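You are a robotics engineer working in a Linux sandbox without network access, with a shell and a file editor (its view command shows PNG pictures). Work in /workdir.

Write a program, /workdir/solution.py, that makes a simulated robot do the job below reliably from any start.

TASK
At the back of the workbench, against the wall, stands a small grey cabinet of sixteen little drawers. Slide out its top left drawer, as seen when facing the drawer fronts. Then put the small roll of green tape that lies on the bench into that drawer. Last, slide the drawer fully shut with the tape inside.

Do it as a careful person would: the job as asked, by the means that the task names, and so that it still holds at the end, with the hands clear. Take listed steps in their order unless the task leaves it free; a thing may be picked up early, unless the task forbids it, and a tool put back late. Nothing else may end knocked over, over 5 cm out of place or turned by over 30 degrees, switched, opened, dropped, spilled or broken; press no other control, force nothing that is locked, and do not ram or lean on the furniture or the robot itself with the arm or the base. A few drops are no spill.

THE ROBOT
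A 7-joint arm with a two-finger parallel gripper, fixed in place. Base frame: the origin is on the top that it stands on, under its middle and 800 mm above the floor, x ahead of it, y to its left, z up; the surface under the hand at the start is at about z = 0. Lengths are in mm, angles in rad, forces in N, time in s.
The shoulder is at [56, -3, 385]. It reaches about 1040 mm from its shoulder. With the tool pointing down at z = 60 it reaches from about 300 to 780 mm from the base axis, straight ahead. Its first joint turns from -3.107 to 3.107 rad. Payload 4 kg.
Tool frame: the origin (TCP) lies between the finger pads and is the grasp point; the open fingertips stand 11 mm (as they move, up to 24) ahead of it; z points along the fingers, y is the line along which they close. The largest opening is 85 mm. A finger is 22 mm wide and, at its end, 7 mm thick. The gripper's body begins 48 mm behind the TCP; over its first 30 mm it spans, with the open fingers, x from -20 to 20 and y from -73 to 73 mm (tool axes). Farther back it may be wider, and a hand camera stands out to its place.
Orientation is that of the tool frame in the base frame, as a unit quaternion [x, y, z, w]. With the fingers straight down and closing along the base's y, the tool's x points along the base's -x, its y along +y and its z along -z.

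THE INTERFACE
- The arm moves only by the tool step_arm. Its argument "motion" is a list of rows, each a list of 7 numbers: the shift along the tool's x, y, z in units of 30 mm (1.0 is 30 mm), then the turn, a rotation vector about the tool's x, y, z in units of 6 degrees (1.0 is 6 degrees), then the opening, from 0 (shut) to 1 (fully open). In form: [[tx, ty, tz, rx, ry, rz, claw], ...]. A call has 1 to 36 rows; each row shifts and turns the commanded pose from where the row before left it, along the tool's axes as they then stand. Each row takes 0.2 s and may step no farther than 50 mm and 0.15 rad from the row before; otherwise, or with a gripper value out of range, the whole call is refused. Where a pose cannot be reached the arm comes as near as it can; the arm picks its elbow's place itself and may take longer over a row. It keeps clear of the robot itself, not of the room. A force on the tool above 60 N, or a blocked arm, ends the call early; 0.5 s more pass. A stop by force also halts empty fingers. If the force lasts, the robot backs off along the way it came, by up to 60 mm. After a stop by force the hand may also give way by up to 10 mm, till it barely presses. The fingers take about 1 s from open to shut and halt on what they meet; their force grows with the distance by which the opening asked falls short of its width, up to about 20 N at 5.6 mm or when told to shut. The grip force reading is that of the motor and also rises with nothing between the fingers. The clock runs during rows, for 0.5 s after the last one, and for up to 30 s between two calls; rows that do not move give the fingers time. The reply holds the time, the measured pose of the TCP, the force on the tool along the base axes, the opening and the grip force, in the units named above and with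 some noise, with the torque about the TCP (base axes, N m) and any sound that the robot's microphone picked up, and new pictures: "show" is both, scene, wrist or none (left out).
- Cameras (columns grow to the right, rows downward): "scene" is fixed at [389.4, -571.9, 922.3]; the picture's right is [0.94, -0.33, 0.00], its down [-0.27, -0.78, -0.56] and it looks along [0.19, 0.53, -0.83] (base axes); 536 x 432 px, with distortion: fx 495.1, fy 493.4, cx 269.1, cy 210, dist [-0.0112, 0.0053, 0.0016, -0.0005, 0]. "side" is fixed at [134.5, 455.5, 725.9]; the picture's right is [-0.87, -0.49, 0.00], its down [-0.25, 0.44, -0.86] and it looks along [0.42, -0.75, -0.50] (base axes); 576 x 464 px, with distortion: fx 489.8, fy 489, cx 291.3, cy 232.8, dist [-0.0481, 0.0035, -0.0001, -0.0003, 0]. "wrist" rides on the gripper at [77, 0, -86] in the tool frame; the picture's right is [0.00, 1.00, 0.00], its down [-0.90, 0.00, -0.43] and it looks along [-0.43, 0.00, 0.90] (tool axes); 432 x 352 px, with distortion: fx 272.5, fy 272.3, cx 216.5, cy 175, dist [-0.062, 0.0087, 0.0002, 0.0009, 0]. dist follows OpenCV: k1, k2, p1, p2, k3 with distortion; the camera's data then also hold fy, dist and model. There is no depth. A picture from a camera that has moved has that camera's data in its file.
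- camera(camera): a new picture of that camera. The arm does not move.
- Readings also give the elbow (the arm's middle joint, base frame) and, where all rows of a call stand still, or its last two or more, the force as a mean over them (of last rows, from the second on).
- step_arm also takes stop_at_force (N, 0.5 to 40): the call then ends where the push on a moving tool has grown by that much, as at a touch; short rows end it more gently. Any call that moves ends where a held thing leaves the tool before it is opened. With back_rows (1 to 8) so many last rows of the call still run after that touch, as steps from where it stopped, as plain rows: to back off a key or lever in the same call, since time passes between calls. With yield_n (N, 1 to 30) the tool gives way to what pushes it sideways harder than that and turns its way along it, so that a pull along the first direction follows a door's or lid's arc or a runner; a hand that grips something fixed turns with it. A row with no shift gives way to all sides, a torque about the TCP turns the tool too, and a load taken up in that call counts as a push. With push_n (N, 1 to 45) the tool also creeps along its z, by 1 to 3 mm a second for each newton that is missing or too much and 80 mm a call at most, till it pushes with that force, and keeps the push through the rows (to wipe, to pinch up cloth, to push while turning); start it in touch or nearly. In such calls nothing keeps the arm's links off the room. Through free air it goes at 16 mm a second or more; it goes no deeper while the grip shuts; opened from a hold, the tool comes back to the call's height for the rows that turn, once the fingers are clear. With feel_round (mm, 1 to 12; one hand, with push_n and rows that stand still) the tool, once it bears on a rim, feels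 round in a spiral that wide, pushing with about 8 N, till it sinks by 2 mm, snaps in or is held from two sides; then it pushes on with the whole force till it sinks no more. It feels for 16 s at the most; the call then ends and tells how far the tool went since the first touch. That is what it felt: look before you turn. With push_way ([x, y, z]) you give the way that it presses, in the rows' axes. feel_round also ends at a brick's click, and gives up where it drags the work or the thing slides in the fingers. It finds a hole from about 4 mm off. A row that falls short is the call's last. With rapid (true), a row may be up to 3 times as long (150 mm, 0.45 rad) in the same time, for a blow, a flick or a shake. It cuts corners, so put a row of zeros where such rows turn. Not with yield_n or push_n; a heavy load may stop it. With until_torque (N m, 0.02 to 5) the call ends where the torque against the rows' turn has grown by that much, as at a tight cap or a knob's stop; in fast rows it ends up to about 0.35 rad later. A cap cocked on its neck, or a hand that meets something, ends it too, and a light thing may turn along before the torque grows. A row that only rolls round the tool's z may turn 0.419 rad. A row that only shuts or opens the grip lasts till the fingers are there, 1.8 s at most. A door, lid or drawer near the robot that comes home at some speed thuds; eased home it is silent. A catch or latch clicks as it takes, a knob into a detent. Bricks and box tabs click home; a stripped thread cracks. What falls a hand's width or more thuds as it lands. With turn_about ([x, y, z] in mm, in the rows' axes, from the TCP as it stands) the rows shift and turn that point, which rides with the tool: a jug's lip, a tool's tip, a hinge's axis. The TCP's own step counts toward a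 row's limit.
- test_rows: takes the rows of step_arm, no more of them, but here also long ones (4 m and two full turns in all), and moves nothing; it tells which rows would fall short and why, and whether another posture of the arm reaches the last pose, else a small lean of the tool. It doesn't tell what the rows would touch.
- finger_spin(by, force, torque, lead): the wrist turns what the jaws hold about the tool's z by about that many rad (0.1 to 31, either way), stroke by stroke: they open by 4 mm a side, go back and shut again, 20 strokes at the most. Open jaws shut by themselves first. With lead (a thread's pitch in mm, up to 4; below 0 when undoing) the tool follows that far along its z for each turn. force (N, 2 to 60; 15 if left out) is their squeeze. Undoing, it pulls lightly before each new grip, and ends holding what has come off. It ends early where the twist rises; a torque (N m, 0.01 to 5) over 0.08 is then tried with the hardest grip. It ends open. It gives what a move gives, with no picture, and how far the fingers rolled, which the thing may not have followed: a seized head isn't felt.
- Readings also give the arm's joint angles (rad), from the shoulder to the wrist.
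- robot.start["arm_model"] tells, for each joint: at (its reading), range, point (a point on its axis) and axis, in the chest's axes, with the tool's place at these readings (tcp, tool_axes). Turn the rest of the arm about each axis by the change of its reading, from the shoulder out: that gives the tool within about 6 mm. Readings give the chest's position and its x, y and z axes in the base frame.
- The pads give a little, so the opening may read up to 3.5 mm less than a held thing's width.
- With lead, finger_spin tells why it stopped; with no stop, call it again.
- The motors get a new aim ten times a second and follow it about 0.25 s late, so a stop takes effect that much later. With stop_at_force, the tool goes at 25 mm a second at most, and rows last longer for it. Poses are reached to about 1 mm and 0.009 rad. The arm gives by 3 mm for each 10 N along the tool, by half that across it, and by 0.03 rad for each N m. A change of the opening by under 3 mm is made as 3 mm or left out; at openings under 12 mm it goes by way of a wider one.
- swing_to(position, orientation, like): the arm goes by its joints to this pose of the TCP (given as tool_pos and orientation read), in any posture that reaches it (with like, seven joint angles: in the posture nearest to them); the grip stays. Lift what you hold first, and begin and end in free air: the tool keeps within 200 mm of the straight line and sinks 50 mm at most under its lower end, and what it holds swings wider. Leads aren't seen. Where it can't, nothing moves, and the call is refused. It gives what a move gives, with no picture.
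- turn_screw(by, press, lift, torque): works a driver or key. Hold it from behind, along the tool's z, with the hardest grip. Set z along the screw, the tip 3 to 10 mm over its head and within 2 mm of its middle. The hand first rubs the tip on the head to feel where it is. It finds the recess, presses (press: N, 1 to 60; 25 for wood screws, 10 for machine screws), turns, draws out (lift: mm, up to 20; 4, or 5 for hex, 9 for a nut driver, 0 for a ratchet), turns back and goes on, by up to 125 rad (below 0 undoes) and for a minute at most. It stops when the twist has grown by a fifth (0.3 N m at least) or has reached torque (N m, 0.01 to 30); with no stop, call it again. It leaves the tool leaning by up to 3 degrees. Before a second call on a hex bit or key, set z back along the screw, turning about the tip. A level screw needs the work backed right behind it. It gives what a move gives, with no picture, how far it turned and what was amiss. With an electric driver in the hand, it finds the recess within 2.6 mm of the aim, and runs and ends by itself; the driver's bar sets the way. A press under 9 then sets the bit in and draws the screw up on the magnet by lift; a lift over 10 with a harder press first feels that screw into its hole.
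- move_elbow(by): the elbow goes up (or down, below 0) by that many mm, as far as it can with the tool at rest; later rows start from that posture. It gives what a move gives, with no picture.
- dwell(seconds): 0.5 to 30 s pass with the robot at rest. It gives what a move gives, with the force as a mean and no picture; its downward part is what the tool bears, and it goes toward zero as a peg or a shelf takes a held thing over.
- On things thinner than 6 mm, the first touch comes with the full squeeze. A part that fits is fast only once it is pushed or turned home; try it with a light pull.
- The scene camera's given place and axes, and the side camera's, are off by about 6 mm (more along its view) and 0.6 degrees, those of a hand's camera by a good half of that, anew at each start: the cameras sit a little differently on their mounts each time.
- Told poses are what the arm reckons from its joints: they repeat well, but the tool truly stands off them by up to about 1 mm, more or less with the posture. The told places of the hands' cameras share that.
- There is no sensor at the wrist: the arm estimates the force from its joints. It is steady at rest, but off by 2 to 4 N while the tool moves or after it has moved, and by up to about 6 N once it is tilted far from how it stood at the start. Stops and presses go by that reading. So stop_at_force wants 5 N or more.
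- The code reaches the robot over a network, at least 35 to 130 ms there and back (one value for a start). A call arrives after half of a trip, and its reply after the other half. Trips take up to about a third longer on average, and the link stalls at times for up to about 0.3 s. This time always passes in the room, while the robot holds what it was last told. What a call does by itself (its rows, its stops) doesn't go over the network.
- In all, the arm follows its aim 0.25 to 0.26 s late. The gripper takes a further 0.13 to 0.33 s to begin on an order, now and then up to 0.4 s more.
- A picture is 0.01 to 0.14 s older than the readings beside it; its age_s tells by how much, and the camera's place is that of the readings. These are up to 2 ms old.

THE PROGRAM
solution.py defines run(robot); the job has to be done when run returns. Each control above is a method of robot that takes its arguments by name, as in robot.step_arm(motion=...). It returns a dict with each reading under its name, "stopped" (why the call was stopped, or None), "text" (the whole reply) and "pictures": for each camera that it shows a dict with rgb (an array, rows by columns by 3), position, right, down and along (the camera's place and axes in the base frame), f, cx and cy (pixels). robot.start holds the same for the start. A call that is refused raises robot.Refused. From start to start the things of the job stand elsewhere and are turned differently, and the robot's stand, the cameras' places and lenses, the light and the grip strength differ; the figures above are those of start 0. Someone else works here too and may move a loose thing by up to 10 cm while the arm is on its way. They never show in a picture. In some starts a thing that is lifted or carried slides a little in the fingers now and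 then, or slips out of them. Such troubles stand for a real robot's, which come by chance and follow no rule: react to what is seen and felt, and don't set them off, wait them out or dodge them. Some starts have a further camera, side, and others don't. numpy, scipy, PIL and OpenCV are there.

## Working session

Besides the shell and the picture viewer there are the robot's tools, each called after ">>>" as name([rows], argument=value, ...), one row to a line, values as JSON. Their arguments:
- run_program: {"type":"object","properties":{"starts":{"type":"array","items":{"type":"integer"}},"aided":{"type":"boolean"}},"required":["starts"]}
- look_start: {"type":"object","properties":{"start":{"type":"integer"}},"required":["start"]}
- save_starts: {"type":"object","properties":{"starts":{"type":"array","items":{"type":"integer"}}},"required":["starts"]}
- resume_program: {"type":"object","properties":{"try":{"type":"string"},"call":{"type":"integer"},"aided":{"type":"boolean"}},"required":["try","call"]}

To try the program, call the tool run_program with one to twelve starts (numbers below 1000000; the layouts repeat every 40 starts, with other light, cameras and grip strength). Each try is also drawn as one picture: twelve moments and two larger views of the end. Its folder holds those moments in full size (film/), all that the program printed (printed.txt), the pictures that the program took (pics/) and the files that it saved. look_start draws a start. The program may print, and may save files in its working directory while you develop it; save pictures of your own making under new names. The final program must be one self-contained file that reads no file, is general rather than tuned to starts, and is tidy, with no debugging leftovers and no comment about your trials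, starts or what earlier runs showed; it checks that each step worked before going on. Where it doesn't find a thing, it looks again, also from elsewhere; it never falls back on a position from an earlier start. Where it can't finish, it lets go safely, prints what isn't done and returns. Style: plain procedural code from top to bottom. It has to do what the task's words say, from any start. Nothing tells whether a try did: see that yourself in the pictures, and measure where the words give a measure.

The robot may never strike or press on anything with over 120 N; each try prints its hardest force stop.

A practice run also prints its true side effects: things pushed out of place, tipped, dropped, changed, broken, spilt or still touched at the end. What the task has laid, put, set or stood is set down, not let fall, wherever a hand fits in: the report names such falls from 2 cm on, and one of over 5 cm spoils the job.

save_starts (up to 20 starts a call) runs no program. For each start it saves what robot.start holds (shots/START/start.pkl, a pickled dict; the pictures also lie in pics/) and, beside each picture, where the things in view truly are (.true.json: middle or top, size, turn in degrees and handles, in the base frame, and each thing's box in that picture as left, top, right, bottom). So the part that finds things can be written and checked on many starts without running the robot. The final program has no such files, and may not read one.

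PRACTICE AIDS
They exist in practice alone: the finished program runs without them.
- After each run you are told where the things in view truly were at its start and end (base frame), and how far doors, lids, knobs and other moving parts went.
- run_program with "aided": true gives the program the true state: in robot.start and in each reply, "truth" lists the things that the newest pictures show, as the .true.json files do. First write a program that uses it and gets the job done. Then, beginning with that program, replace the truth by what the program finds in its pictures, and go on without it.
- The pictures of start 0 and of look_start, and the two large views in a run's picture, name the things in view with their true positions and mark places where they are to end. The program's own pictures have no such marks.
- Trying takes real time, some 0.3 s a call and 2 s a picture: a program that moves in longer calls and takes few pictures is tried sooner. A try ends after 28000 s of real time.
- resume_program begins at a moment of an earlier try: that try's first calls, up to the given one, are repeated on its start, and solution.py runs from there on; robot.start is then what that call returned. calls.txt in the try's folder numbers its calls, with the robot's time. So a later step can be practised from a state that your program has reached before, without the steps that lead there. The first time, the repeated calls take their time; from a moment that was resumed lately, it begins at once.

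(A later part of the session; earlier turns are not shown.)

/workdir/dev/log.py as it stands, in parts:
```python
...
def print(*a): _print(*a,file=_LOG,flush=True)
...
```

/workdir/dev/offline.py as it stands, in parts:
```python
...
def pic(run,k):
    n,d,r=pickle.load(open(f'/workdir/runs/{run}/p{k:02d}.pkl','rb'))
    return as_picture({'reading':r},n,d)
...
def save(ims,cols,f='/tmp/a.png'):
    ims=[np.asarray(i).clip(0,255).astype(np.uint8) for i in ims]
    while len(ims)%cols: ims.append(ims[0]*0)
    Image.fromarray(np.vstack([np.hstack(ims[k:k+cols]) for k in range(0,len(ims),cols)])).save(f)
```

```bash
cd /workdir && ls && wc -l src/*.py dev/*.py && cat src/00_head.py src/10_arm.py src/20_pictures.py
```

```text
__pycache__
dev
pics
runs
shots
solution.py
src
start0
summ.py
  101 src/00_head.py
  142 src/10_arm.py
   65 src/20_pictures.py
  132 src/30_cabinet.py
  110 src/35_tape.py
  109 src/40_plan.py
  180 src/50_job.py
   12 dev/aid.py
  106 dev/aided1.py
   62 dev/base.py
   44 dev/coarse.py
   30 dev/log.py
    9 dev/mont.py
   24 dev/offline.py
   30 dev/vis.py
 1156 total
"""Put the roll of green tape into the top left drawer of the small parts cabinet.

Lengths are in mm, forces in N. A pose is a position and a rotation matrix.
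The cabinet's frame has its origin on the bench, in the plane of the drawer
fronts, under the middle of the left column; x runs to the right, y into the
cabinet and z up.
"""
from itertools import product

import cv2
import numpy as np
from scipy.ndimage import gaussian_filter1d, map_coordinates
from scipy.optimize import least_squares
from scipy.spatial.transform import Rotation

UP = np.array([0.0, 0.0, 1.0])

# The cabinet and its top left drawer.
COLUMN, ROW = 97.0, 73.0
CASE_LEFT, CASE_RIGHT, CASE_TOP, CASE_DEPTH = -54.0, 345.0, 300.0, 155.0
SHELF_HEIGHT, TAB_HEIGHT, TAB_LENGTH = 224.0, 263.0, 16.0
DRAWER_FLOOR, DRAWER_RIM, DRAWER_HALF_WIDTH, DRAWER_TRAVEL = 231.0, 291.0, 41.5, 125.0

# The roll of tape.
TAPE_RADIUS, CORE_RADIUS, TAPE_HALF_HEIGHT = 31.0, 19.0, 9.5
HELD_CENTRE = np.array([0.0, -21.5, 19.5])  # in the tool frame, when gripped by its wall

# The hand.
WIDE_GAP, TAB_GAP, WALL_GAP, RELEASE_GAP = 85.0, 20.0, 36.0, 28.0
TIP_AHEAD, FINGER_HALF_WIDTH = 23.5, 11.0
WRIST_BEHIND, WRIST_REACH = 310.0, 726.0
CAMERA_PLACE = np.array([77.0, 0.0, -86.0])
CAMERA_TILT = np.radians(25.5)
# Balls (x, y, z, radius) in the tool frame that cover the fingers, the cameras and the wrist.
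HAND_BALLS = np.array([[0, 20, 12, 16], [0, -20, 12, 16], [0, 45, -25, 20], [0, -45, -25, 20],
                       [0, 55, -65, 18], [0, -55, -65, 18], [80, 0, -88, 22], [-45, 0, -105, 28],
                       [0, 0, -110, 42], [0, 0, -170, 45], [55, 30, -180, 24], [55, -30, -180, 24],
                       [0, 0, -240, 55], [0, 0, -310, 70]], float)
# Stretches of an open finger's outline as the hand camera sees it, in the tool frame.
FINGER_EDGES = [((10.5, 44.0, 10.0), (10.5, 48.0, 10.0)), ((11.0, 49.5, 5.0), (11.0, 49.5, 8.0)),
                ((7.0, 42.5, 11.0), (0.0, 42.5, 11.0)), ((0.0, 42.5, 11.0), (-6.0, 42.5, 11.0)),
                ((-11.0, 42.5, 5.0), (-11.0, 42.5, -8.0)), ((-11.0, 42.5, -10.0), (-11.0, 42.5, -22.0))]
# Joints 2 to 6 with the hand high, close to the robot and pointing down.
DRAWN_IN = np.array([-0.05, 0.0, 1.8, 0.0, 1.39])

# How exactly each kind of edge is found, in pixels.
EDGE_SCATTER = {"finger": 0.4, "outline": 0.4, "shelf": 0.8, "divider": 1.5}


class Unfinished(Exception):
    """A step of the job could not be done."""


# ---------------------------------------------------------------- geometry

def unit(v):
    return v / np.linalg.norm(v, axis=-1, keepdims=True)


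def heading(angle):
    return np.array([np.cos(angle), np.sin(angle), 0.0])


def turn(vector):
    return Rotation.from_rotvec(vector).as_matrix()


def axes_from(z, x):
    """Rotation with the given z axis and its x axis as near to x as can be."""
    z = unit(z)
    x = unit(x - z * (x @ z))
    return np.column_stack([x, np.cross(z, x), z])


def cabinet_at(origin, yaw):
    """The cabinet whose drawers slide in along the heading yaw."""
    inward = heading(yaw)
    right = np.cross(inward, UP)
    return {"origin": origin, "yaw": yaw, "right": right, "inward": inward,
            "axes": np.column_stack([right, inward, UP])}


def from_cabinet(cabinet, points):
    return cabinet["origin"] + np.asarray(points, float) @ cabinet["axes"].T


def to_cabinet(cabinet, points):
    return (points - cabinet["origin"]) @ cabinet["axes"]


def circle(centre, axis, radius, count):
    axes = axes_from(axis, np.eye(3)[np.argmin(abs(axis))])
    angles = np.arange(count) * 2 * np.pi / count
    return centre + radius * np.column_stack([np.cos(angles), np.sin(angles)]) @ axes[:, :2].T


def tape_rims(centre, axis, count):
    return np.vstack([circle(centre + side * TAPE_HALF_HEIGHT * axis, axis, TAPE_RADIUS, count)
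                      for side in (-1, 1)])


# ---------------------------------------------------------------- the arm

def make_rig(robot):
    """All that is known about the robot: its model, last reading and last aim."""
    start, model = robot.start, robot.start["arm_model"]
    chest, axes = np.array(start["chest position"]), np.array(start["chest axes"])
    rig = {"robot": robot, "reading": start, "gap": WIDE_GAP, "mount": np.zeros(6),
           "cameras": list(start["pictures"]), "cabinet": None, "drawer_out": 0.0,
           "at": np.array(model["at"]), "range": np.array(model["range"]),
           "joint_points": np.array(model["point"]) @ axes + chest,
           "joint_axes": np.array(model["axis"]) @ axes,
           "tcp": np.array(model["tcp"]) @ axes + chest,
           "tool_axes": (np.array(model["tool_axes"]) @ axes).T}
    rig["foot"] = rig["joint_points"][0] * [1, 1, 0]
    rig["shoulder"] = rig["foot"] + UP * rig["joint_points"][1, 2]
    rig["aim"] = tool_pose(rig)
    return rig


def tool_pose(rig):
    reading = rig["reading"]
    return np.array(reading["tool_pos"], float), Rotation.from_quat(reading["orientation"]).as_matrix()


def bearing(rig, point):
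    """Heading from the arm's first joint to a point."""
    return np.arctan2(point[1] - rig["foot"][1], point[0] - rig["foot"][0])


def forward(rig, joints):
    """The tool's pose at these joint angles."""
    shift, axes = np.zeros(3), np.eye(3)
    for step, point in zip(turn(rig["joint_axes"] * (joints - rig["at"])[:, None]), rig["joint_points"]):
        shift = shift + axes @ (point - step @ point)
        axes = axes @ step
    return axes @ rig["tcp"] + shift, axes @ rig["tool_axes"]


def posture(rig, place, axes, margin=0.03):
    """Joint angles, elbow up and margin inside their ranges, that reach a pose; else None."""
    wrist = place - WRIST_BEHIND * axes[:, 2]
    if np.linalg.norm(wrist - rig["shoulder"]) > WRIST_REACH + 6:
        return None
    low, high = rig["range"].T + [[margin], [-margin]]
    low[5] = -0.6
    rest = np.clip([bearing(rig, wrist), 0.5, 0.0, 1.5, 0.0, 1.1, 0.0], low + 0.01, high - 0.01)
    pull = np.array([0.1, 0.1, 3.0, 0.1, 0.3, 0.1, 0.1])

    def misfit(joints):
        reached, turned = forward(rig, joints)
        twist = Rotation.from_matrix(axes.T @ turned).as_rotvec()
        return np.r_[reached - place, 300 * twist, pull * (joints - rest)]

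    fit = least_squares(misfit, rest, bounds=(low, high), max_nfev=60, ftol=1e-4)
    return fit.x if np.linalg.norm(fit.fun[:6]) < 0.5 and abs(fit.x[2]) < 0.7 else None


def first_reachable(rig, options):
    """The first list of poses that the arm reaches with ease, else the first that it just reaches."""
    for margin in (0.2, 0.03):
        for poses in options:
            if all(posture(rig, *pose, margin) is not None for pose in poses):
                return poses
    return None


def note(rig, reply, place, axes):
    """Keep a move's reading; tell whether the move ran to its end."""
    rig["reading"] = reply
    reached = tool_pose(rig)
    arrived = not reply["stopped"] and np.linalg.norm(reached[0] - place) < 6
    rig["aim"] = (place, axes) if arrived else reached
    return arrived


def move(rig, place, axes=None, step=30.0, force=None):
    """Go straight to a pose; with force, stop at a touch. Tell whether the tool got there."""
    start, start_axes = rig["aim"]
    axes = start_axes if axes is None else axes
    twist = Rotation.from_matrix(start_axes.T @ axes).as_rotvec()
    count = max(1, np.linalg.norm(place - start) / step, np.linalg.norm(twist) / 0.1)
    count = int(min(36, np.ceil(count)))
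    rows = []
    for i in range(count):
        shift = (start_axes @ turn(twist * i / count)).T @ (place - start)
        rows.append(np.r_[shift / count / 30, twist / count / np.radians(6), rig["gap"] / WIDE_GAP].tolist())
    stop = {"stop_at_force": force} if force else {}
    return note(rig, rig["robot"].step_arm(motion=rows, **stop), place, axes)


def hand_room(rig, place, axes):
    """Least distance of the hand and wrist from the cabinet, its drawer and the wall behind it."""
    if rig["cabinet"] is None:
        return np.inf
    points = to_cabinet(rig["cabinet"], place + HAND_BALLS[:, :3] @ axes.T)
    boxes = np.array([[[CASE_LEFT, -TAB_LENGTH, 0], [CASE_RIGHT, CASE_DEPTH, CASE_TOP]],
                      [[-COLUMN / 2, -TAB_LENGTH - rig["drawer_out"], DRAWER_FLOOR], [COLUMN / 2, 0, DRAWER_RIM]],
                      [[-np.inf, CASE_DEPTH, -np.inf], [np.inf, np.inf, np.inf]]])
    return min((np.linalg.norm(points - np.clip(points, *box), axis=1) - HAND_BALLS[:, 3]).min() for box in boxes)


def swing(rig, place, axes):
    """Go to a pose by the joints, with the arm drawn in if the direct way isn't clear."""
    goal = posture(rig, place, axes)
    if goal is None:
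        return False
    start = np.array(rig["reading"]["joint angles"])
    rooms = [hand_room(rig, *forward(rig, joints)) for joints in np.linspace(start, goal, 40)]
    way = [start, goal]
    if min(rooms) < min(25, rooms[0] - 3, rooms[-1] - 3):
        way[1:1] = [np.r_[joints[0], DRAWN_IN, joints[6]] for joints in (start, goal)]
    hops = [joints for a, b in zip(way, way[1:]) for joints in np.linspace(a, b, int(abs(b[0] - a[0])) + 2)[1:]]
    poses = [forward(rig, joints) for joints in hops[:-1]] + [(place, axes)]
    for joints, pose in zip(hops, poses):
        try:
            reply = rig["robot"].swing_to(position=pose[0].tolist(), like=joints.tolist(),
                                          orientation=Rotation.from_matrix(pose[1]).as_quat().tolist())
        except rig["robot"].Refused:
            return False
        if not note(rig, reply, *pose):
            return False
    return True


def set_gap(rig, gap):
    """Open or shut the fingers and give the opening at which they came to rest."""
    rig["gap"] = gap
    for _ in range(3):
        before = rig["reading"]["finger_gap"]
        rig["reading"] = rig["robot"].step_arm(motion=[[0, 0, 0, 0, 0, 0, gap / WIDE_GAP]])
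        now = rig["reading"]["finger_gap"]
        if abs(now - gap) < 1.5 or abs(now - before) < 0.5:
            break
    return now


def viewing_pose(eye, target):
    """Tool pose that sets the hand camera at eye, under the hand and looking at target."""
    axes = axes_from(target - eye, -UP) @ turn([0, CAMERA_TILT, 0])
    return eye - axes @ CAMERA_PLACE, axes


# ---------------------------------------------------------------- pictures

def as_picture(rig, name, data):
    """A camera's picture with its optics; a hand camera's also holds the tool's pose."""
    return {"rgb": np.asarray(data["rgb"], np.float32),
            "lens": np.array([[data["f"], 0, data["cx"]], [0, data.get("fy", data["f"]), data["cy"]], [0, 0, 1]]),
            "dist": np.array(data.get("dist", np.zeros(5)), float),
            "eye": np.array(data["position"], float),
            "axes": np.column_stack([data["right"], data["down"], data["along"]]),
            "tool": tool_pose(rig) if name == "wrist" else None,
            "gap": rig["reading"]["finger_gap"]}


def take_picture(rig, name):
    return as_picture(rig, name, rig["robot"].camera(camera=name)["pictures"][name])


def remounted(picture, mount):
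    """The hand camera's picture with its place shifted and turned by mount, in the tool's axes."""
    tool = picture["tool"][1]
    return {**picture, "eye": picture["eye"] + tool @ mount[:3], "axes": turn(tool @ mount[3:]) @ picture["axes"]}


def hand_picture(rig):
    return remounted(take_picture(rig, "wrist"), rig["mount"])


def project(picture, points):
    local = (points - picture["eye"]) @ picture["axes"]
    x, y = np.moveaxis(np.clip(local[..., :2] / np.maximum(local[..., 2:], 1), -1.5, 1.5), -1, 0)
    k1, k2, p1, p2, k3 = picture["dist"]
    r2 = x * x + y * y
    scale = 1 + r2 * (k1 + r2 * (k2 + r2 * k3))
    bent = np.stack([x * scale + 2 * p1 * x * y + p2 * (r2 + 2 * x * x),
                     y * scale + 2 * p2 * x * y + p1 * (r2 + 2 * y * y)], -1)
    return bent @ picture["lens"][:2, :2] + picture["lens"][:2, 2]


def at_height(picture, pixel, height):
    """The point at that height which a pixel shows."""
    flat = cv2.undistortPoints(np.array([[pixel]], float), picture["lens"], picture["dist"])[0, 0]
    ray = picture["axes"] @ np.r_[flat, 1]
    return picture["eye"] + ray * (height - picture["eye"][2]) / min(ray[2], -1e-3)


def open_view(picture):
    """Mask of the pixels that are clear of the picture's border and of the fingers."""
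    mask = np.zeros(picture["rgb"].shape[:2], np.uint8)
    mask[2:-2, 2:-2] = 1
    if picture["tool"] is not None:
        place, axes = picture["tool"]
        pad = picture["gap"] / 2
        tip = np.interp(picture["gap"], [0, 35, 60, 85], [24, 23, 19, 11])
        for side in (-1, 1):
            corners = [[x, side * (pad + y), tip + z] for x in (-15, 14)
                       for y, z in ((-2, 2), (11, 2), (40, -42), (40, -70), (-2, -70))]
            pixels = project(picture, place + np.array(corners) @ axes.T)
            cv2.fillConvexPoly(mask, cv2.convexHull(pixels.round().astype(np.int32)), 0)
    return mask


def sample(image, pixels, order=1):
    return map_coordinates(image, [pixels[..., 1], pixels[..., 0]], order=order)
```

```bash
cd /workdir && cat src/30_cabinet.py src/35_tape.py
```

```text
# ---------------------------------------------------------------- seeing the cabinet

def search_cabinet(picture, yaws):
    """Search upright planes at these yaws for the dark grid between the drawers.

    Gives the best match's score, from 0 to 1, and its cabinet.
    """
    lens, eye, along = picture["lens"], picture["eye"], picture["axes"][:, 2]
    grey = np.log(cv2.GaussianBlur(picture["rgb"].mean(2), (0, 0), 1.0) + 8) * open_view(picture)
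    grey = cv2.undistort(grey, lens, picture["dist"])
    side_step, depth_step = COLUMN / 16, 5.0
    side, depth = np.meshgrid(np.arange(-1400, 1400, side_step), np.arange(200, 1000, depth_step))
    phase = np.arange(65) % 16
    comb = np.float32([(phase == 0) / 5 - (abs(phase - 8) < 5) / 36])
    best = (0.0, None)
    for yaw in yaws:
        inward, right = heading(yaw), heading(yaw - np.pi / 2)

        def level(height):
            corner = side[0, 0] * right + depth[0, 0] * inward + height * UP
            warp = lens @ picture["axes"].T @ np.column_stack([side_step * right, depth_step * inward, corner - eye])
            return cv2.warpPerspective(grey, warp, side.shape[::-1], flags=cv2.INTER_LINEAR | cv2.WARP_INVERSE_MAP)

        def dip(one, middle, other):
            return np.clip((np.minimum(one, other) - middle) / 0.06, 0, 1)

        fronts = [level(TAB_HEIGHT - ROW * row + off) for row in range(4) for off in (-18, 0, 18)]
        uprights = np.mean([dip(np.roll(f, 2, 1), f, np.roll(f, -2, 1)) for f in fronts], 0)
        shelves = np.mean([dip(level(z - 13), level(z), level(z + 13))
                           for z in SHELF_HEIGHT + ROW * np.arange(-3, 2)], 0)
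        seen = np.mean([f > 0 for f in fronts], 0, dtype=np.float32)
        uprights = cv2.filter2D(uprights, -1, comb)
        shelves = cv2.blur(1.3 * shelves - 0.15 * seen, (65, 1))
        score = np.sqrt(np.maximum(uprights, 0) * np.maximum(shelves, 0))
        ahead = side * (right @ along) + depth * (inward @ along) + (CASE_TOP / 2 * UP - eye) @ along
        score[(ahead < 100) | (depth - eye @ inward < 0.2 * ahead)] = 0
        i = np.unravel_index(score.argmax(), score.shape)
        if score[i] > best[0]:
            best = (float(score[i]), cabinet_at((side[i] - 1.5 * COLUMN) * right + depth[i] * inward, yaw))
    return best


def edge_pieces(picture, cabinet):
    """Short straight edges that a hand picture should show, as (kind, one end, other end).

    Those of the open fingers are in the tool frame, the others in the cabinet's.
    """
    pieces = [("finger", np.multiply(a, [1, side, 1]), np.multiply(b, [1, side, 1]))
              for a, b in FINGER_EDGES for side in (-1, 1)]
    if cabinet is None:
        return pieces
    eye = to_cabinet(cabinet, picture["eye"])
    across = [("shelf", SHELF_HEIGHT - ROW * row) for row in range(3)] + [("outline", 0.0)]
    across += [("outline", CASE_TOP)] if eye[2] < CASE_TOP - 15 else []
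    upright = [("divider", COLUMN * (column + 0.5)) for column in range(3)] + [("outline", CASE_RIGHT)]
    upright += [("outline", CASE_LEFT)] if eye[0] > CASE_LEFT else []
    for (kind, z), column, off in product(across, range(4), (-36, 4)):
        pieces.append((kind, [COLUMN * column + off, 0, z], [COLUMN * column + off + 32, 0, z]))
    for (kind, x), row, off in product(upright, range(4), (-26, 0)):
        pieces.append((kind, [x, 0, TAB_HEIGHT - ROW * row + off], [x, 0, TAB_HEIGHT - ROW * row + off + 22]))
    return pieces


def edge_pixels(picture, cabinet, kinds, points):
    """Where points of edge pieces fall in the picture."""
    world = picture["tool"][0] + points @ picture["tool"][1].T
    if cabinet is not None:
        world[kinds != "finger"] = from_cabinet(cabinet, points[kinds != "finger"])
    return project(picture, world)


def find_edges(picture, cabinet, reach):
    """Look for each edge piece within reach pixels of where it is expected.

    Gives the kinds and middles of those found, their pixels and their normals in the picture.
    """
    kinds, ones, others = (np.array(column) for column in zip(*edge_pieces(picture, cabinet)))
    middles = (ones + others) / 2
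    ones, others, centres, beside = (edge_pixels(picture, cabinet, kinds, points)
                                     for points in (ones, others, middles, middles + [1, 0, 1]))
    free = cv2.erode(open_view(picture), np.ones((13, 13), np.uint8))
    offsets = np.arange(-reach - 24, reach + 24.1, 0.25)
    found = []
    for kind, middle, one, other, centre, aside in zip(kinds, middles, ones, others, centres, beside):
        line = np.linspace(one, other, 14)
        if kind != "finger" and not sample(free, line, 0).all():
            continue
        normal = unit(other - one)[::-1] * [1, -1]
        per_mm = abs((aside - centre) @ normal)
        band = line[:, None] + offsets[:, None] * normal
        profile = np.array([sample(plane, band).mean(0) for plane in np.moveaxis(picture["rgb"], 2, 0)])
        if kind in ("finger", "outline"):
            strength = np.linalg.norm(gaussian_filter1d(profile, 4, order=1), axis=0)
        else:
            light = kind == "shelf" and reach <= 3
            width = 4 * max(1.0, (1.6 if light else 5.0) * per_mm)
            strength = gaussian_filter1d(profile.mean(0) - profile.mean(), width, order=2) * (-width if light else width)
        i = np.argmax(np.where(abs(offsets) <= reach, strength, 0))
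        if abs(offsets[i]) < reach and strength[i] > 0.02:
            found.append((kind, middle, centre + offsets[i] * normal, normal))
    return [np.array(column) for column in zip(*found)]


def fit_views(pictures, cabinet, mount, reaches):
    """Fit the hand camera's mount, and the cabinet's pose if one is given, to pictures with open fingers.

    Gives both, and the share of the edges found in the last picture that fit.
    """
    spread = np.array([4, 4, 4, 0.007, 0.007, 0.007, 100, 100, 2, 0.2])

    def moved(x):
        return cabinet and cabinet_at(cabinet["origin"] + x[6:9], cabinet["yaw"] + x[9])

    def misfits(x, edges):
        return [((edge_pixels(remounted(picture, x[:6]), moved(x), kinds, middles) - pixels) * normals).sum(1)
                / np.array([EDGE_SCATTER[kind] for kind in kinds])
                for picture, (kinds, middles, pixels, normals) in zip(pictures, edges)]

    def cost(x, edges, scale):
        misfit = np.concatenate(misfits(x, edges))
        return np.r_[misfit / (1 + (misfit / scale) ** 2) ** 0.38, x / spread]

    x = np.r_[mount, np.zeros(4)]
    for reach in reaches:
        edges = [find_edges(remounted(picture, x[:6]), moved(x), reach) for picture in pictures]
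        if not all(edges):
            return cabinet, mount, 0.0
        x = least_squares(cost, x, args=(edges, reach / 2), x_scale=spread, max_nfev=30).x
    fit_views.dbg = (edges, misfits(x, edges))  # DEV
    return moved(x), x[:6], np.mean(abs(misfits(x, edges)[-1]) < 3)


# ---------------------------------------------------------------- seeing the tape

def green_patches(picture):
    """The green patches of a picture, largest first, each as the pixels of its outline."""
    red, green, blue = np.moveaxis(cv2.GaussianBlur(picture["rgb"], (0, 0), 0.8), 2, 0)
    excess = green - (red + blue) / 2
    seeds = (green - np.maximum(red, blue) > 0.16 * green + 3).astype(np.uint8)
    count, labels = cv2.connectedComponents(cv2.dilate(seeds, np.ones((7, 7), np.uint8)))
    sizes = np.bincount(labels[seeds > 0], minlength=count)
    patches = []
    for label in np.argsort(-sizes)[:8]:
        if sizes[label] < 25:
            break
        near = labels == label
        mask = near & (excess > 0.45 * np.median(excess[near & (seeds > 0)])) & (green > 0.97 * red)
        lines = cv2.findContours(mask.astype(np.uint8), cv2.RETR_LIST, cv2.CHAIN_APPROX_NONE)[0]
        lines = [line[:, 0] for line in lines if len(line) > 15]
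        if lines:
            patches.append(np.vstack(lines))
    return patches


def tape_sightings(rig, picture):
    """Places on the bench where a picture shows something green of the tape's size, likeliest first."""
    found = []
    for patch in green_patches(picture):
        middle, radius = cv2.minEnclosingCircle(patch)
        place = at_height(picture, middle, TAPE_HALF_HEIGHT)
        size = radius * ((place - picture["eye"]) @ picture["axes"][:, 2]) / picture["lens"][0, 0]
        if 0.5 < size / TAPE_RADIUS < 1.7 and np.linalg.norm(place - rig["foot"]) < 900:
            found.append((abs(size - TAPE_RADIUS), place))
    return [place for _, place in sorted(found, key=lambda item: item[0])]


def outline_misfit(picture, outline, centre, axis, swell):
    """Distance of each outline pixel from the edge of the roll's green, were it in that pose."""
    directions = circle(np.zeros(3), UP, 1, 72)[:, :2].T
    face = centre + TAPE_HALF_HEIGHT * axis * np.sign((picture["eye"] - centre) @ axis)
    reach = outline @ directions
    outer, core = [(reach - (project(picture, points) @ directions).max(0)).max(1)
                   for points in (tape_rims(centre, axis, 60), circle(face, axis, CORE_RADIUS, 60))]
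    return np.where(abs(outer) < abs(core), outer, -core) - swell


def fit_tape(picture, outline, centre, axis, slack):
    """Fit the roll to an outline; slack says how far its height (mm) and tilt (rad) are likely to be off.

    Gives the share of the outline that fits, the centre and the axis.
    """
    across = axes_from(axis, np.eye(3)[np.argmin(abs(axis))])[:, :2]
    spread = np.array([50, 50, slack[0], slack[1], slack[1], 0.3])

    def pose(x):
        return centre + x[:3], turn(across @ x[3:5]) @ axis

    def misfit(x, scale):
        distance = outline_misfit(picture, outline, *pose(x), x[5] - 0.4)
        return np.r_[distance / (1 + (distance / scale) ** 2) ** 0.35, x / spread]

    x = np.zeros(6)
    for scale in (8.0, 1.2):
        x = least_squares(misfit, x, args=(scale,), x_scale=[1, 1, 1, 0.03, 0.03, 1], max_nfev=30, ftol=1e-4).x
    return (np.mean(abs(outline_misfit(picture, outline, *pose(x), x[5] - 0.4)) < 1.5), *pose(x))


def visible_outline(picture, patch):
    outline = patch[open_view(picture)[patch[:, 1], patch[:, 0]] > 0].astype(float)
    return outline[::len(outline) // 300 + 1]


def resting_tape(picture, floor):
    """Centre and upward axis of the tape where a hand picture shows it at rest near that height; else None."""
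    for patch in green_patches(picture)[:3]:
        outline = visible_outline(picture, patch)
        if len(outline) < 80:
            continue
        middle = cv2.minEnclosingCircle(patch)[0]
        lying = at_height(picture, middle, floor + TAPE_HALF_HEIGHT)
        share, centre, axis = fit_tape(picture, outline, lying, UP, (0.1, 0.002))
        if share < 0.9:
            standing = at_height(picture, middle, floor + TAPE_RADIUS)
            guesses = [(lying, unit(UP + 0.3 * heading(a))) for a in np.radians([0, 120, 240])]
            guesses += [(standing, heading(a)) for a in np.radians([0, 45, 90, 135])]
            free = max((fit_tape(picture, outline, *guess, (5, 0.3)) for guess in guesses), key=lambda fit: fit[0])
            if free[0] > share + 0.1:
                share, centre, axis = free
        print("resting", round(share, 2), centre.round(1), axis.round(2))  # DEV
        if share > 0.6 and 0 < centre[2] - floor < 80:
            return centre, axis if axis[2] > 0 else -axis
    return None


def held_tape(rig):
    """Centre and axis, in the tool frame, of the tape in the fingers; None if it isn't there."""
    if rig["reading"]["finger_gap"] < 6:
        return None
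    picture = hand_picture(rig)
    place, axes = picture["tool"]
    for patch in green_patches(picture)[:1]:
        outline = visible_outline(picture, patch)
        if len(outline) < 80:
            continue
        share, centre, axis = fit_tape(picture, outline, place + axes @ HELD_CENTRE, -axes[:, 2], (3, 0.1))
        centre, axis = (centre - place) @ axes, axis @ axes
        print("held", round(share, 2), centre.round(1), axis.round(2))  # DEV
        if share > 0.5 and np.linalg.norm(centre - HELD_CENTRE) < 25:
            return centre, axis
    return None
```

```bash
cd /workdir && cat src/40_plan.py src/50_job.py
```

```text
# ---------------------------------------------------------------- choosing poses

def survey_pose(rig, angle):
    """A view over the bench from high up and close to the robot."""
    angle = (angle + np.pi) % (2 * np.pi) - np.pi
    return viewing_pose(rig["foot"] + 330 * heading(max(angle - 1.2, -2.3)) + 500 * UP,
                        rig["foot"] + 750 * heading(angle) + 200 * UP)


def overview_pose(rig, cabinet):
    """A view of the cabinet's front and of the room to its left."""
    target = from_cabinet(cabinet, [80, 0, 215])
    eyes = [[0, -340, 370], [-120, -330, 370], [110, -340, 380], [60, -290, 440], [-240, -300, 370]]
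    poses = first_reachable(rig, [[viewing_pose(from_cabinet(cabinet, eye), target)] for eye in eyes])
    return poses and poses[0]


def tab_place(cabinet, axes, out):
    """Where the TCP is when the fingertips, level with the tab, are out mm before the cabinet."""
    lead = FINGER_HALF_WIDTH * abs(axes[:, 0] @ cabinet["inward"])
    return from_cabinet(cabinet, [0, -out - lead, TAB_HEIGHT]) - TIP_AHEAD * axes[:, 2]


def tab_axes(rig, cabinet):
    """Tool axes that pinch the tab from above and below, as square to the front as the reach allows."""
    options = []
    for skew in np.radians([0, 10, -10, 20, -20, 30, -30, 38, -38, 45]):
        axes = axes_from(heading(cabinet["yaw"] - skew), cabinet["right"])
        options.append([(tab_place(cabinet, axes, out), axes) for out in (-10, DRAWER_TRAVEL + 45, 80)])
    poses = first_reachable(rig, options)
    if poses is None:
        raise Unfinished("the drawer's tab is out of reach")
    return poses[0][1]


def picking_poses(rig, centre, axis, attempt):
    """Tool poses that grip the tape by its wall, hover just over it and hold it lifted.

    Each attempt begins with another side of the roll.
    """
    options = []
    for side in np.radians(np.roll([0, -50, 40, -100, -150, 80, 160, 120], -attempt)):
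        outward = heading(bearing(rig, centre) + side)
        axes = axes_from(-axis, np.cross(UP, outward))
        grip = centre - axes @ HELD_CENTRE
        poses = [(grip, axes), (grip + 35 * axis, axes), (grip + 140 * UP, axes)]
        if axes[2, 1] > -0.15 and all(hand_room(rig, *pose) > 5 for pose in poses):
            options.append(poses)
    return first_reachable(rig, options)


def finger_outline():
    """Points along the outer edges of the fingers and their links, opened to let the tape go."""
    pad = RELEASE_GAP / 2
    chains = [[(11, pad + 7.5, 23.5), (11, pad + 8, -13), (19.5, pad + 12, -16), (19.5, pad + 14, -23),
               (19.5, 20, -65), (37, 20, -75)],
              [(13.5, pad + 14, -17), (13.5, pad + 29, -22), (13.5, 66, -64), (13.5, 66, -74)]]
    edges = np.vstack([np.linspace(a, b, 8) for chain in chains for a, b in zip(chain, chain[1:])])
    return np.vstack([edges * [x, y, 1] for x in (-1, 1) for y in (-1, 1)])


def corner_distance(beside, above):
    """Signed distance from a block, given how far a point is beside its face and above its top."""
    return np.hypot(np.maximum(beside, 0), np.maximum(above, 0)) + np.minimum(np.maximum(beside, above), 0)


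def setting_poses(rig, cabinet, centre, axis):
    """Tool poses above the open drawer and with the held tape on its floor, with the most room all round.

    The tape's centre and axis are in the tool frame. The hand leans only as far as the reach demands.
    """
    fingers, rims = finger_outline(), tape_rims(centre, axis, 24)
    outline = np.vstack([fingers, rims])
    spare = np.r_[np.zeros(len(fingers)), np.full(len(rims), 2.0)]
    shoulder = to_cabinet(cabinet, rig["shoulder"])
    away = np.arctan2(-DRAWER_TRAVEL / 2 - shoulder[1], -shoulder[0])
    spots = np.mgrid[-30:30.1:1.0, -100:-40:2.0].reshape(2, -1).T
    best, best_merit = None, -18.0
    for lean in range(0, 49, 2):
        if best_merit > 7 - 0.15 * lean:
            break
        for toward, roll in product([0, -20, 20, 40] if lean else [0], [0, -12, 12, -24, 24]):
            axes = (turn(np.radians(lean) * heading(away + np.radians(toward - 90)))
                    @ axes_from(-UP, heading(np.radians(roll))))
            points = outline @ axes.T
            places = np.c_[spots, np.full(len(spots), DRAWER_FLOOR - points[:, 2].min())]
            wrists = places - WRIST_BEHIND * axes[:, 2]
            places = places[(np.linalg.norm(wrists - shoulder, axis=1) < WRIST_REACH)
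                            & (abs(places[:, 0] + axes[0] @ centre) < 20)]
            if not len(places):
                continue
            x, y, z = np.moveaxis(places[:, None] + points, 2, 0)
            inside = np.minimum(DRAWER_HALF_WIDTH - abs(x), y + DRAWER_TRAVEL - 3)
            room = np.minimum(corner_distance(inside, z - DRAWER_RIM), corner_distance(-y, z - CASE_TOP))
            merit = -np.log(np.exp(spare - room).sum(1)) - 0.15 * lean - 0.04 * abs(roll)
            if merit.max() > best_merit:
                best, best_merit = (places[merit.argmax()], axes), merit.max()
                rig["dbg"] = (room[merit.argmax()][spare == 0].min(), room[merit.argmax()][spare > 0].min(), lean, toward, roll, best[0])  # DEV
    if best is None:
        return None
    place, axes = from_cabinet(cabinet, best[0]), cabinet["axes"] @ best[1]
    for more in np.radians([0, 2, 4, 6, 9]):
        high_axes = turn(more * heading(bearing(rig, place) - np.pi / 2)) @ axes
        high = place + (axes - high_axes) @ centre + (CASE_TOP + 12 - DRAWER_FLOOR) * UP
        if np.linalg.norm(high - WRIST_BEHIND * high_axes[:, 2] - rig["shoulder"]) < WRIST_REACH:
            return (high, high_axes), (place, axes)
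    return None


# ---------------------------------------------------------------- the steps of the job

def tips_out(rig, axes):
    """How far the fingertips stand before the cabinet's front."""
    cabinet = rig["cabinet"]
    return (tab_place(cabinet, axes, 0) - tool_pose(rig)[0]) @ cabinet["inward"]


def face_drawer(rig, axes):
    """Bring the hand level with the tab, clear of the drawer however far that is out."""
    if not swing(rig, tab_place(rig["cabinet"], axes, DRAWER_TRAVEL + 45), axes):
        raise Unfinished("the arm couldn't get in front of the drawer")


def feel_shut_front(rig, axes):
    """Touch the shut drawer's front with a fingertip on either side of its tab; tell where that was."""
    cabinet = rig["cabinet"]
    set_gap(rig, TAB_GAP)
    move(rig, tab_place(cabinet, axes, TAB_LENGTH + 12), axes)
    for force in (7, 11):
        touched = not move(rig, tab_place(cabinet, axes, -10), axes, step=2, force=force)
        if touched and tips_out(rig, axes) < 8:
            return tips_out(rig, axes)
    raise Unfinished("the drawer's front wasn't felt where it was seen")


def pull_drawer(rig, axes):
    """Pinch the tab and slide the drawer out to its stop."""
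    cabinet = rig["cabinet"]
    for _ in range(4):
        move(rig, tab_place(cabinet, axes, rig["drawer_out"] + 2), axes, step=3, force=8)
        if not 1.2 < set_gap(rig, 0) < 7:
            set_gap(rig, TAB_GAP)
            rig["drawer_out"] = max(0.0, rig["drawer_out"] - 12)
            continue
        move(rig, tab_place(cabinet, axes, DRAWER_TRAVEL - 6), axes, step=5, force=40)
        for force in (9, 18):
            move(rig, tab_place(cabinet, axes, DRAWER_TRAVEL + 8), axes, step=2, force=force)
            if tips_out(rig, axes) > DRAWER_TRAVEL:
                break
        held = rig["reading"]["finger_gap"] > 1.2
        set_gap(rig, TAB_GAP)
        rig["drawer_out"] = float(np.clip(tips_out(rig, axes) - (0 if held else TAB_LENGTH), 0, DRAWER_TRAVEL))
        if held and rig["drawer_out"] > DRAWER_TRAVEL - 2:
            move(rig, tab_place(cabinet, axes, DRAWER_TRAVEL + 45), axes, step=15)
            return
    raise Unfinished("the drawer didn't come out")


def tape_at(rig, place):
    """Look down on a place from close by; give the tape's centre and axis if it is there."""
    options = []
    for height, side, back in product([160, 380], np.radians([90, 45, 0, -45, -90]), [50, 120]):
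        camera_side = heading(bearing(rig, place) + side)
        pose = (place * [1, 1, 0] + back * camera_side + 20 * heading(bearing(rig, place)) + height * UP,
                axes_from(-UP, camera_side))
        if hand_room(rig, *pose) > 30:
            options.append([pose])
    poses = first_reachable(rig, options)
    if poses is None or not swing(rig, *poses[0]):
        return None
    return resting_tape(hand_picture(rig), 0.0)


def find_tape(rig):
    """Centre and axis of the tape on the bench: first by the cameras as they stand, then by looking round."""
    set_gap(rig, WIDE_GAP)
    for angle in [None, 0]:
        for name in rig["cameras"]:
            for place in tape_sightings(rig, take_picture(rig, name))[:2]:
                tape = tape_at(rig, place)
                if tape:
                    return tape
    raise Unfinished("the tape wasn't found")


def pick_tape(rig, attempt):
    """Take the tape by its wall, one finger in its core; give its pose in the hand, or None."""
    tape = find_tape(rig)
    rig["gap"] = WALL_GAP
    for look in range(3):
        poses = picking_poses(rig, *tape, attempt)
        if poses is None:
            raise Unfinished("the tape lies where the hand can't take it")
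        grip, hover, lifted = poses
        if hover[1][:, 0] @ rig["aim"][1][:, 0] < 0.9 and not swing(rig, *lifted):
            return None
        move(rig, *hover, step=25)
        aimed, tape = tape, resting_tape(hand_picture(rig), 0.0)
        if tape is None or np.linalg.norm(tape[0] - aimed[0]) < 6:
            break
    if tape is not None and np.linalg.norm(tape[0] - aimed[0]) < 6:
        shift = tape[0] - aimed[0] + hover[0] - tool_pose(rig)[0]
        move(rig, hover[0] + shift + 12 * hover[1][:, 2])
        move(rig, grip[0] + shift, step=4, force=8)
        if np.linalg.norm(tool_pose(rig)[0] - grip[0] - shift) < 5 and not 10 < set_gap(rig, 0) < 24:
            set_gap(rig, WALL_GAP)
    move(rig, *lifted, step=20)
    return held_tape(rig) if rig["gap"] == 0 else None


def tape_in_drawer(rig):
    """Whether the hand camera, from over the open drawer, shows the tape lying inside it."""
    tape = resting_tape(hand_picture(rig), DRAWER_FLOOR)
    if tape is None:
        return False
    x, y, z = to_cabinet(rig["cabinet"], tape_rims(*tape, 24)).T
    return abs(x).max() < DRAWER_HALF_WIDTH + 5 and y.min() > -DRAWER_TRAVEL - 5 and z.max() < DRAWER_RIM


def set_tape_down(rig, held):
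    """Carry the tape over the drawer and set it on the drawer's floor; tell whether it lies there."""
    cabinet = rig["cabinet"]
    poses = setting_poses(rig, cabinet, *held)
    if poses is None:
        raise Unfinished("the inside of the drawer is out of reach")
    high, low = poses
    before = high[0] - 150 * cabinet["inward"]
    if not swing(rig, before, high[1]):
        return False
    move(rig, *high, step=25)
    for force in (7, 9, 11):
        seen, held = held, held_tape(rig)
        if held is None:
            break
        if np.linalg.norm(held[0] - seen[0]) > 1.5 or held[1] @ seen[1] < 0.998:
            high, low = setting_poses(rig, cabinet, *held) or poses
            move(rig, *high)
        nearly = low[0] + 8 * UP
        if move(rig, nearly, low[1], step=5, force=force):
            move(rig, low[0] - 6 * UP, low[1], step=2, force=force)
        print("down", (tool_pose(rig)[0] - low[0]).round(1), rig["dbg"])  # DEV
        if tool_pose(rig)[0][2] < low[0][2] + 5:
            set_gap(rig, RELEASE_GAP)
        move(rig, *high, step=10)
        if rig["gap"] > 0:
            break
    if rig["gap"] == 0 and rig["reading"]["finger_gap"] > 6:
        raise Unfinished("the tape met something before it reached the drawer's floor")
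    set_gap(rig, WIDE_GAP)
    inside = tape_in_drawer(rig)
    move(rig, before, high[1])
    return inside


def push_drawer_shut(rig, axes):
    """Push on the drawer's front till it is felt where it was when shut, and draw the hand back."""
    cabinet = rig["cabinet"]
    face_drawer(rig, axes)
    set_gap(rig, TAB_GAP)
    move(rig, tab_place(cabinet, axes, 12), axes, step=5, force=25)
    for force in (12, 24, 40):
        move(rig, tab_place(cabinet, axes, -6 - force / 3), axes, step=1.5, force=force)
        rig["drawer_out"] = max(0.0, tips_out(rig, axes))
        print("shut at", round(tips_out(rig, axes), 2))  # DEV
        if rig["drawer_out"] < 1.0:
            break
    move(rig, tab_place(cabinet, axes, DRAWER_TRAVEL + 45), axes, step=20)
    if rig["drawer_out"] > 2.0:
        raise Unfinished(f"the drawer stopped {rig['drawer_out']:.0f} mm short of shut")


def run(robot):
    rig = make_rig(robot)
    try:
        axes = locate_cabinet(rig)
        front = feel_shut_front(rig, axes)
        print("front felt at", round(front, 2))  # DEV
        rig["cabinet"]["origin"] -= front * rig["cabinet"]["inward"]
        pull_drawer(rig, axes)
        for attempt in range(6):
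            held = pick_tape(rig, attempt)
            if held and set_tape_down(rig, held):
                break
        else:
            raise Unfinished("the tape couldn't be brought into the drawer")
        push_drawer_shut(rig, axes)
        print("Done")
    except (Unfinished, robot.Refused) as trouble:
        print("Not done:", trouble)
```

```bash
cd /workdir && cat dev/aid.py dev/log.py dev/offline.py dev/mont.py /tmp/t.py; ls runs 2>/dev/null | head -30; ls -d */
```

```text
def locate_cabinet(rig):
    dr=[x for x in rig['robot'].start['truth'] if x['name']=='top left small parts cabinet drawer'][0]
    d=unit(-np.array(dr['axis'])); c=cabinet_at(np.array(dr['handles'][0])*[1,1,0]+8*d,np.arctan2(d[1],d[0]))
    p,R=rig['aim']
    move(rig,rig['foot']+290*heading(bearing(rig,p))+UP*max(p[2],440))
    swing(rig,*survey_pose(rig,bearing(rig,c['origin']))); hand_picture(rig)
    rig['cabinet']=c
    swing(rig,*overview_pose(rig,c)); hand_picture(rig)
    axes=tab_axes(rig,c); face_drawer(rig,axes); hand_picture(rig)
    move(rig,tab_place(c,axes,50),axes); hand_picture(rig)
    return axes

# ---- development logging
import json as _json
_LOG=open('log.txt','w')
_print=print
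def print(*a): _print(*a,file=_LOG,flush=True)
np.set_printoptions(precision=2,suppress=True,linewidth=200)
class _Spy:
    def __init__(s,r): s.r=r; s.start=r.start; s.Refused=r.Refused; s.n=0; s.last=r.start; s.k=0
    def __getattr__(s,name):
        f=getattr(s.r,name)
        def g(**kw):
            s.n+=1
            try: r=f(**kw)
            except s.Refused as e:
                print(s.n,name,'REFUSED',e); raise
            if 'tool_pos' in r:
                s.last=r
                extra=[l for l in r['text'].split('\n') if l.startswith('heard')]
                print(' ',s.n,name[:5],kw.get('stop_at_force',''),'t',r['clock'],r['tool_pos'],'F',r['force'],'g',r['finger_gap'],np.array(r['joint angles']) if name=='swing_to' else '',(r['stopped'] or '')[:110],*extra)
            elif name=='camera':
                import pickle
                s.k+=1; print(' ',s.n,'picture',s.k,kw['camera'])
                pickle.dump((kw['camera'],r['pictures'][kw['camera']],{k:s.last[k] for k in('tool_pos','orientation','finger_gap')}),open('p%02d.pkl'%s.k,'wb'))
            return r
        return g
_run=run
def run(robot):
    _run(_Spy(robot))
    _print(open('log.txt').read().strip().split('\n')[-1][:200])
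import pickle,glob,time,sys
exec(''.join(open(f).read() for f in sorted(glob.glob('/workdir/src/*.py'))))
class Fake:
    Refused=RuntimeError
    def __init__(s,i): s.start=pickle.load(open(f'/workdir/shots/{i}/start.pkl','rb'))
import json
from PIL import Image
np.set_printoptions(precision=2,suppress=True,linewidth=200)
def pic(run,k):
    n,d,r=pickle.load(open(f'/workdir/runs/{run}/p{k:02d}.pkl','rb'))
    return as_picture({'reading':r},n,d)
def true_cab(i):
    t=json.load(open(f'/workdir/shots/{i%40}/pics/000_scene.true.json'))['things'][0]
    d=unit(-np.array(t['axis'])); c=cabinet_at(np.zeros(3),np.arctan2(d[1],d[0]))
    lat=np.array(t['handles'][0])@c['right']
    c['origin']=c['right']*(np.round((lat-24.4)/50)*50+24.4)+439*d; return c
def rectify(p,c,ar,br,s,y=0):
    A,B=np.meshgrid(np.arange(ar[0],ar[1],1/s),np.arange(br[1],br[0],-1/s))
    px=project(p,from_cabinet(c,np.stack([A,A*0+y,B],-1))).astype(np.float32)
    return cv2.remap(p['rgb'],px[...,0],px[...,1],cv2.INTER_CUBIC).clip(0,255).astype(np.uint8)
def save(ims,cols,f='/tmp/a.png'):
    ims=[np.asarray(i).clip(0,255).astype(np.uint8) for i in ims]
    while len(ims)%cols: ims.append(ims[0]*0)
    Image.fromarray(np.vstack([np.hstack(ims[k:k+cols]) for k in range(0,len(ims),cols)])).save(f)
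import sys
from PIL import Image
out=sys.argv[1]; cols=int(sys.argv[2]); sc=float(sys.argv[3]); fs=sys.argv[4:]
ims=[Image.open(f).convert('RGB') for f in fs]
ims=[im.resize((int(im.size[0]*sc),int(im.size[1]*sc)),Image.LANCZOS) for im in ims]
w,h=max(im.size[0] for im in ims),max(im.size[1] for im in ims)
M=Image.new('RGB',(w*cols,h*((len(ims)+cols-1)//cols)))
for j,im in enumerate(ims): M.paste(im,(j%cols*w,j//cols*h))
M.save(out)
exec(open('/workdir/dev/offline.py').read())
for run in sys.argv[1:]:
    i=int(run.split('start')[1]); tc=true_cab(i)
    err=lambda c:(to_cabinet(tc,c['origin']),round(float(np.degrees(c['yaw']-tc['yaw'])),2))
    P=[pic(run,k) for k in (1,2,3,4)]
    t=time.time()
    _,m,sh=fit_views(P[:2],None,np.zeros(6),[20,8,3]); print(i,'fingers',m[:3],np.degrees(m[3:]),sh)
    s,c=search_cabinet(remounted(P[0],m),np.radians(np.arange(-180,180,2.5))); print('  survey %.2f'%s,*err(c))
    s,c=search_cabinet(remounted(P[1],m),tc['yaw']+np.radians(np.arange(-10.5,11,1.5))); print('  overview %.2f'%s,*err(c))
    for n in (2,3,4):
        c,m,sh=fit_views(P[1:n],c,m,[12,6,3,3]); print('  ',n,*err(c),m[:3],np.degrees(m[3:]),round(sh,2))
    print('   %.1fs'%(time.time()-t))
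002_start0
003_start0
004_start11
004_start6
004_start8
005_start1
005_start14
005_start15
005_start18
005_start4
005_start5
005_start7
005_start9
__pycache__/
dev/
pics/
runs/
shots/
src/
start0/
```

```bash
cd /workdir && cat > /tmp/v1.py <<'E'
exec(open('/workdir/dev/offline.py').read())
ims=[]
for run in ['005_start1','005_start9']:
    for k in (1,2,3,4): ims.append(pic(run,k)['rgb'])
save(ims,4)
print(open('/workdir/shots/1/pics/000_scene.true.json').read()[:3000])
E
python3 /tmp/v1.py; python3 /tmp/t.py 005_start1 005_start9
```

```text
{"time_s": 0.0, "things": [{"name": "top left small parts cabinet drawer", "centre": [699.0, 28.0, 248.0], "handles": [[640.0, -31.0, 263.0]], "moves": "slides", "axis": [-0.71, -0.71, 0.0], "now": 0.0, "shut_open": [0.0, 125.0], "box": [405, 143, 453, 181]}, {"name": "insulating tape", "centre": [233.0, -257.0, 10.0], "size": [62.0, 62.0, 19.0], "yaw": -141.0, "tilt": 0, "foot_top_z": [0.0, 19.0], "box": [233, 339, 266, 372]}, {"name": "top left small parts cabinet drawer inside", "top": [700.0, 29.0, 231.0], "size": [83.0, 145.0], "yaw": -45.0}]}
1 fingers [ 2.11 -3.78 -1.31] [-0.07  0.33  0.08] 0.75
  survey 0.71 [-13.21  -4.     0.  ] 0.0
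  overview 0.60 [-6.18 -6.6   0.  ] 1.5
   2 [-4.91 11.65 -3.89] -1.99 [ 2.69 -3.56 -0.92] [0.01 0.1  0.1 ] 0.97
   3 [-5.03 11.98 -4.58] -2.1 [ 1.94 -3.31 -1.05] [0.03 0.25 0.12] 0.86
   4 [-2.81  4.36 -1.01] -0.28 [ 2.97 -2.68 -0.64] [ 0.08 -0.26  0.23] 0.76
   3.1s
9 fingers [-8.23 -0.86  4.93] [0.12 0.36 0.01] 0.8333333333333334
  survey 0.69 [-11.65 -14.     0.  ] 0.0
  overview 0.60 [-5.59 -9.    0.  ] 0.0
   2 [-1.66 11.91 -3.71] -2.59 [-7.96 -1.2   5.35] [-0.04  0.03  0.09] 0.94
   3 [-3.43 10.59 -3.13] -1.99 [-7.33 -1.35  5.82] [-0.23  0.02 -0.27] 0.78
   4 [-3.26 10.51 -3.9 ] -2.14 [-7.09 -1.3   5.2 ] [-0.17  0.04 -0.27] 0.88
   3.0s
```

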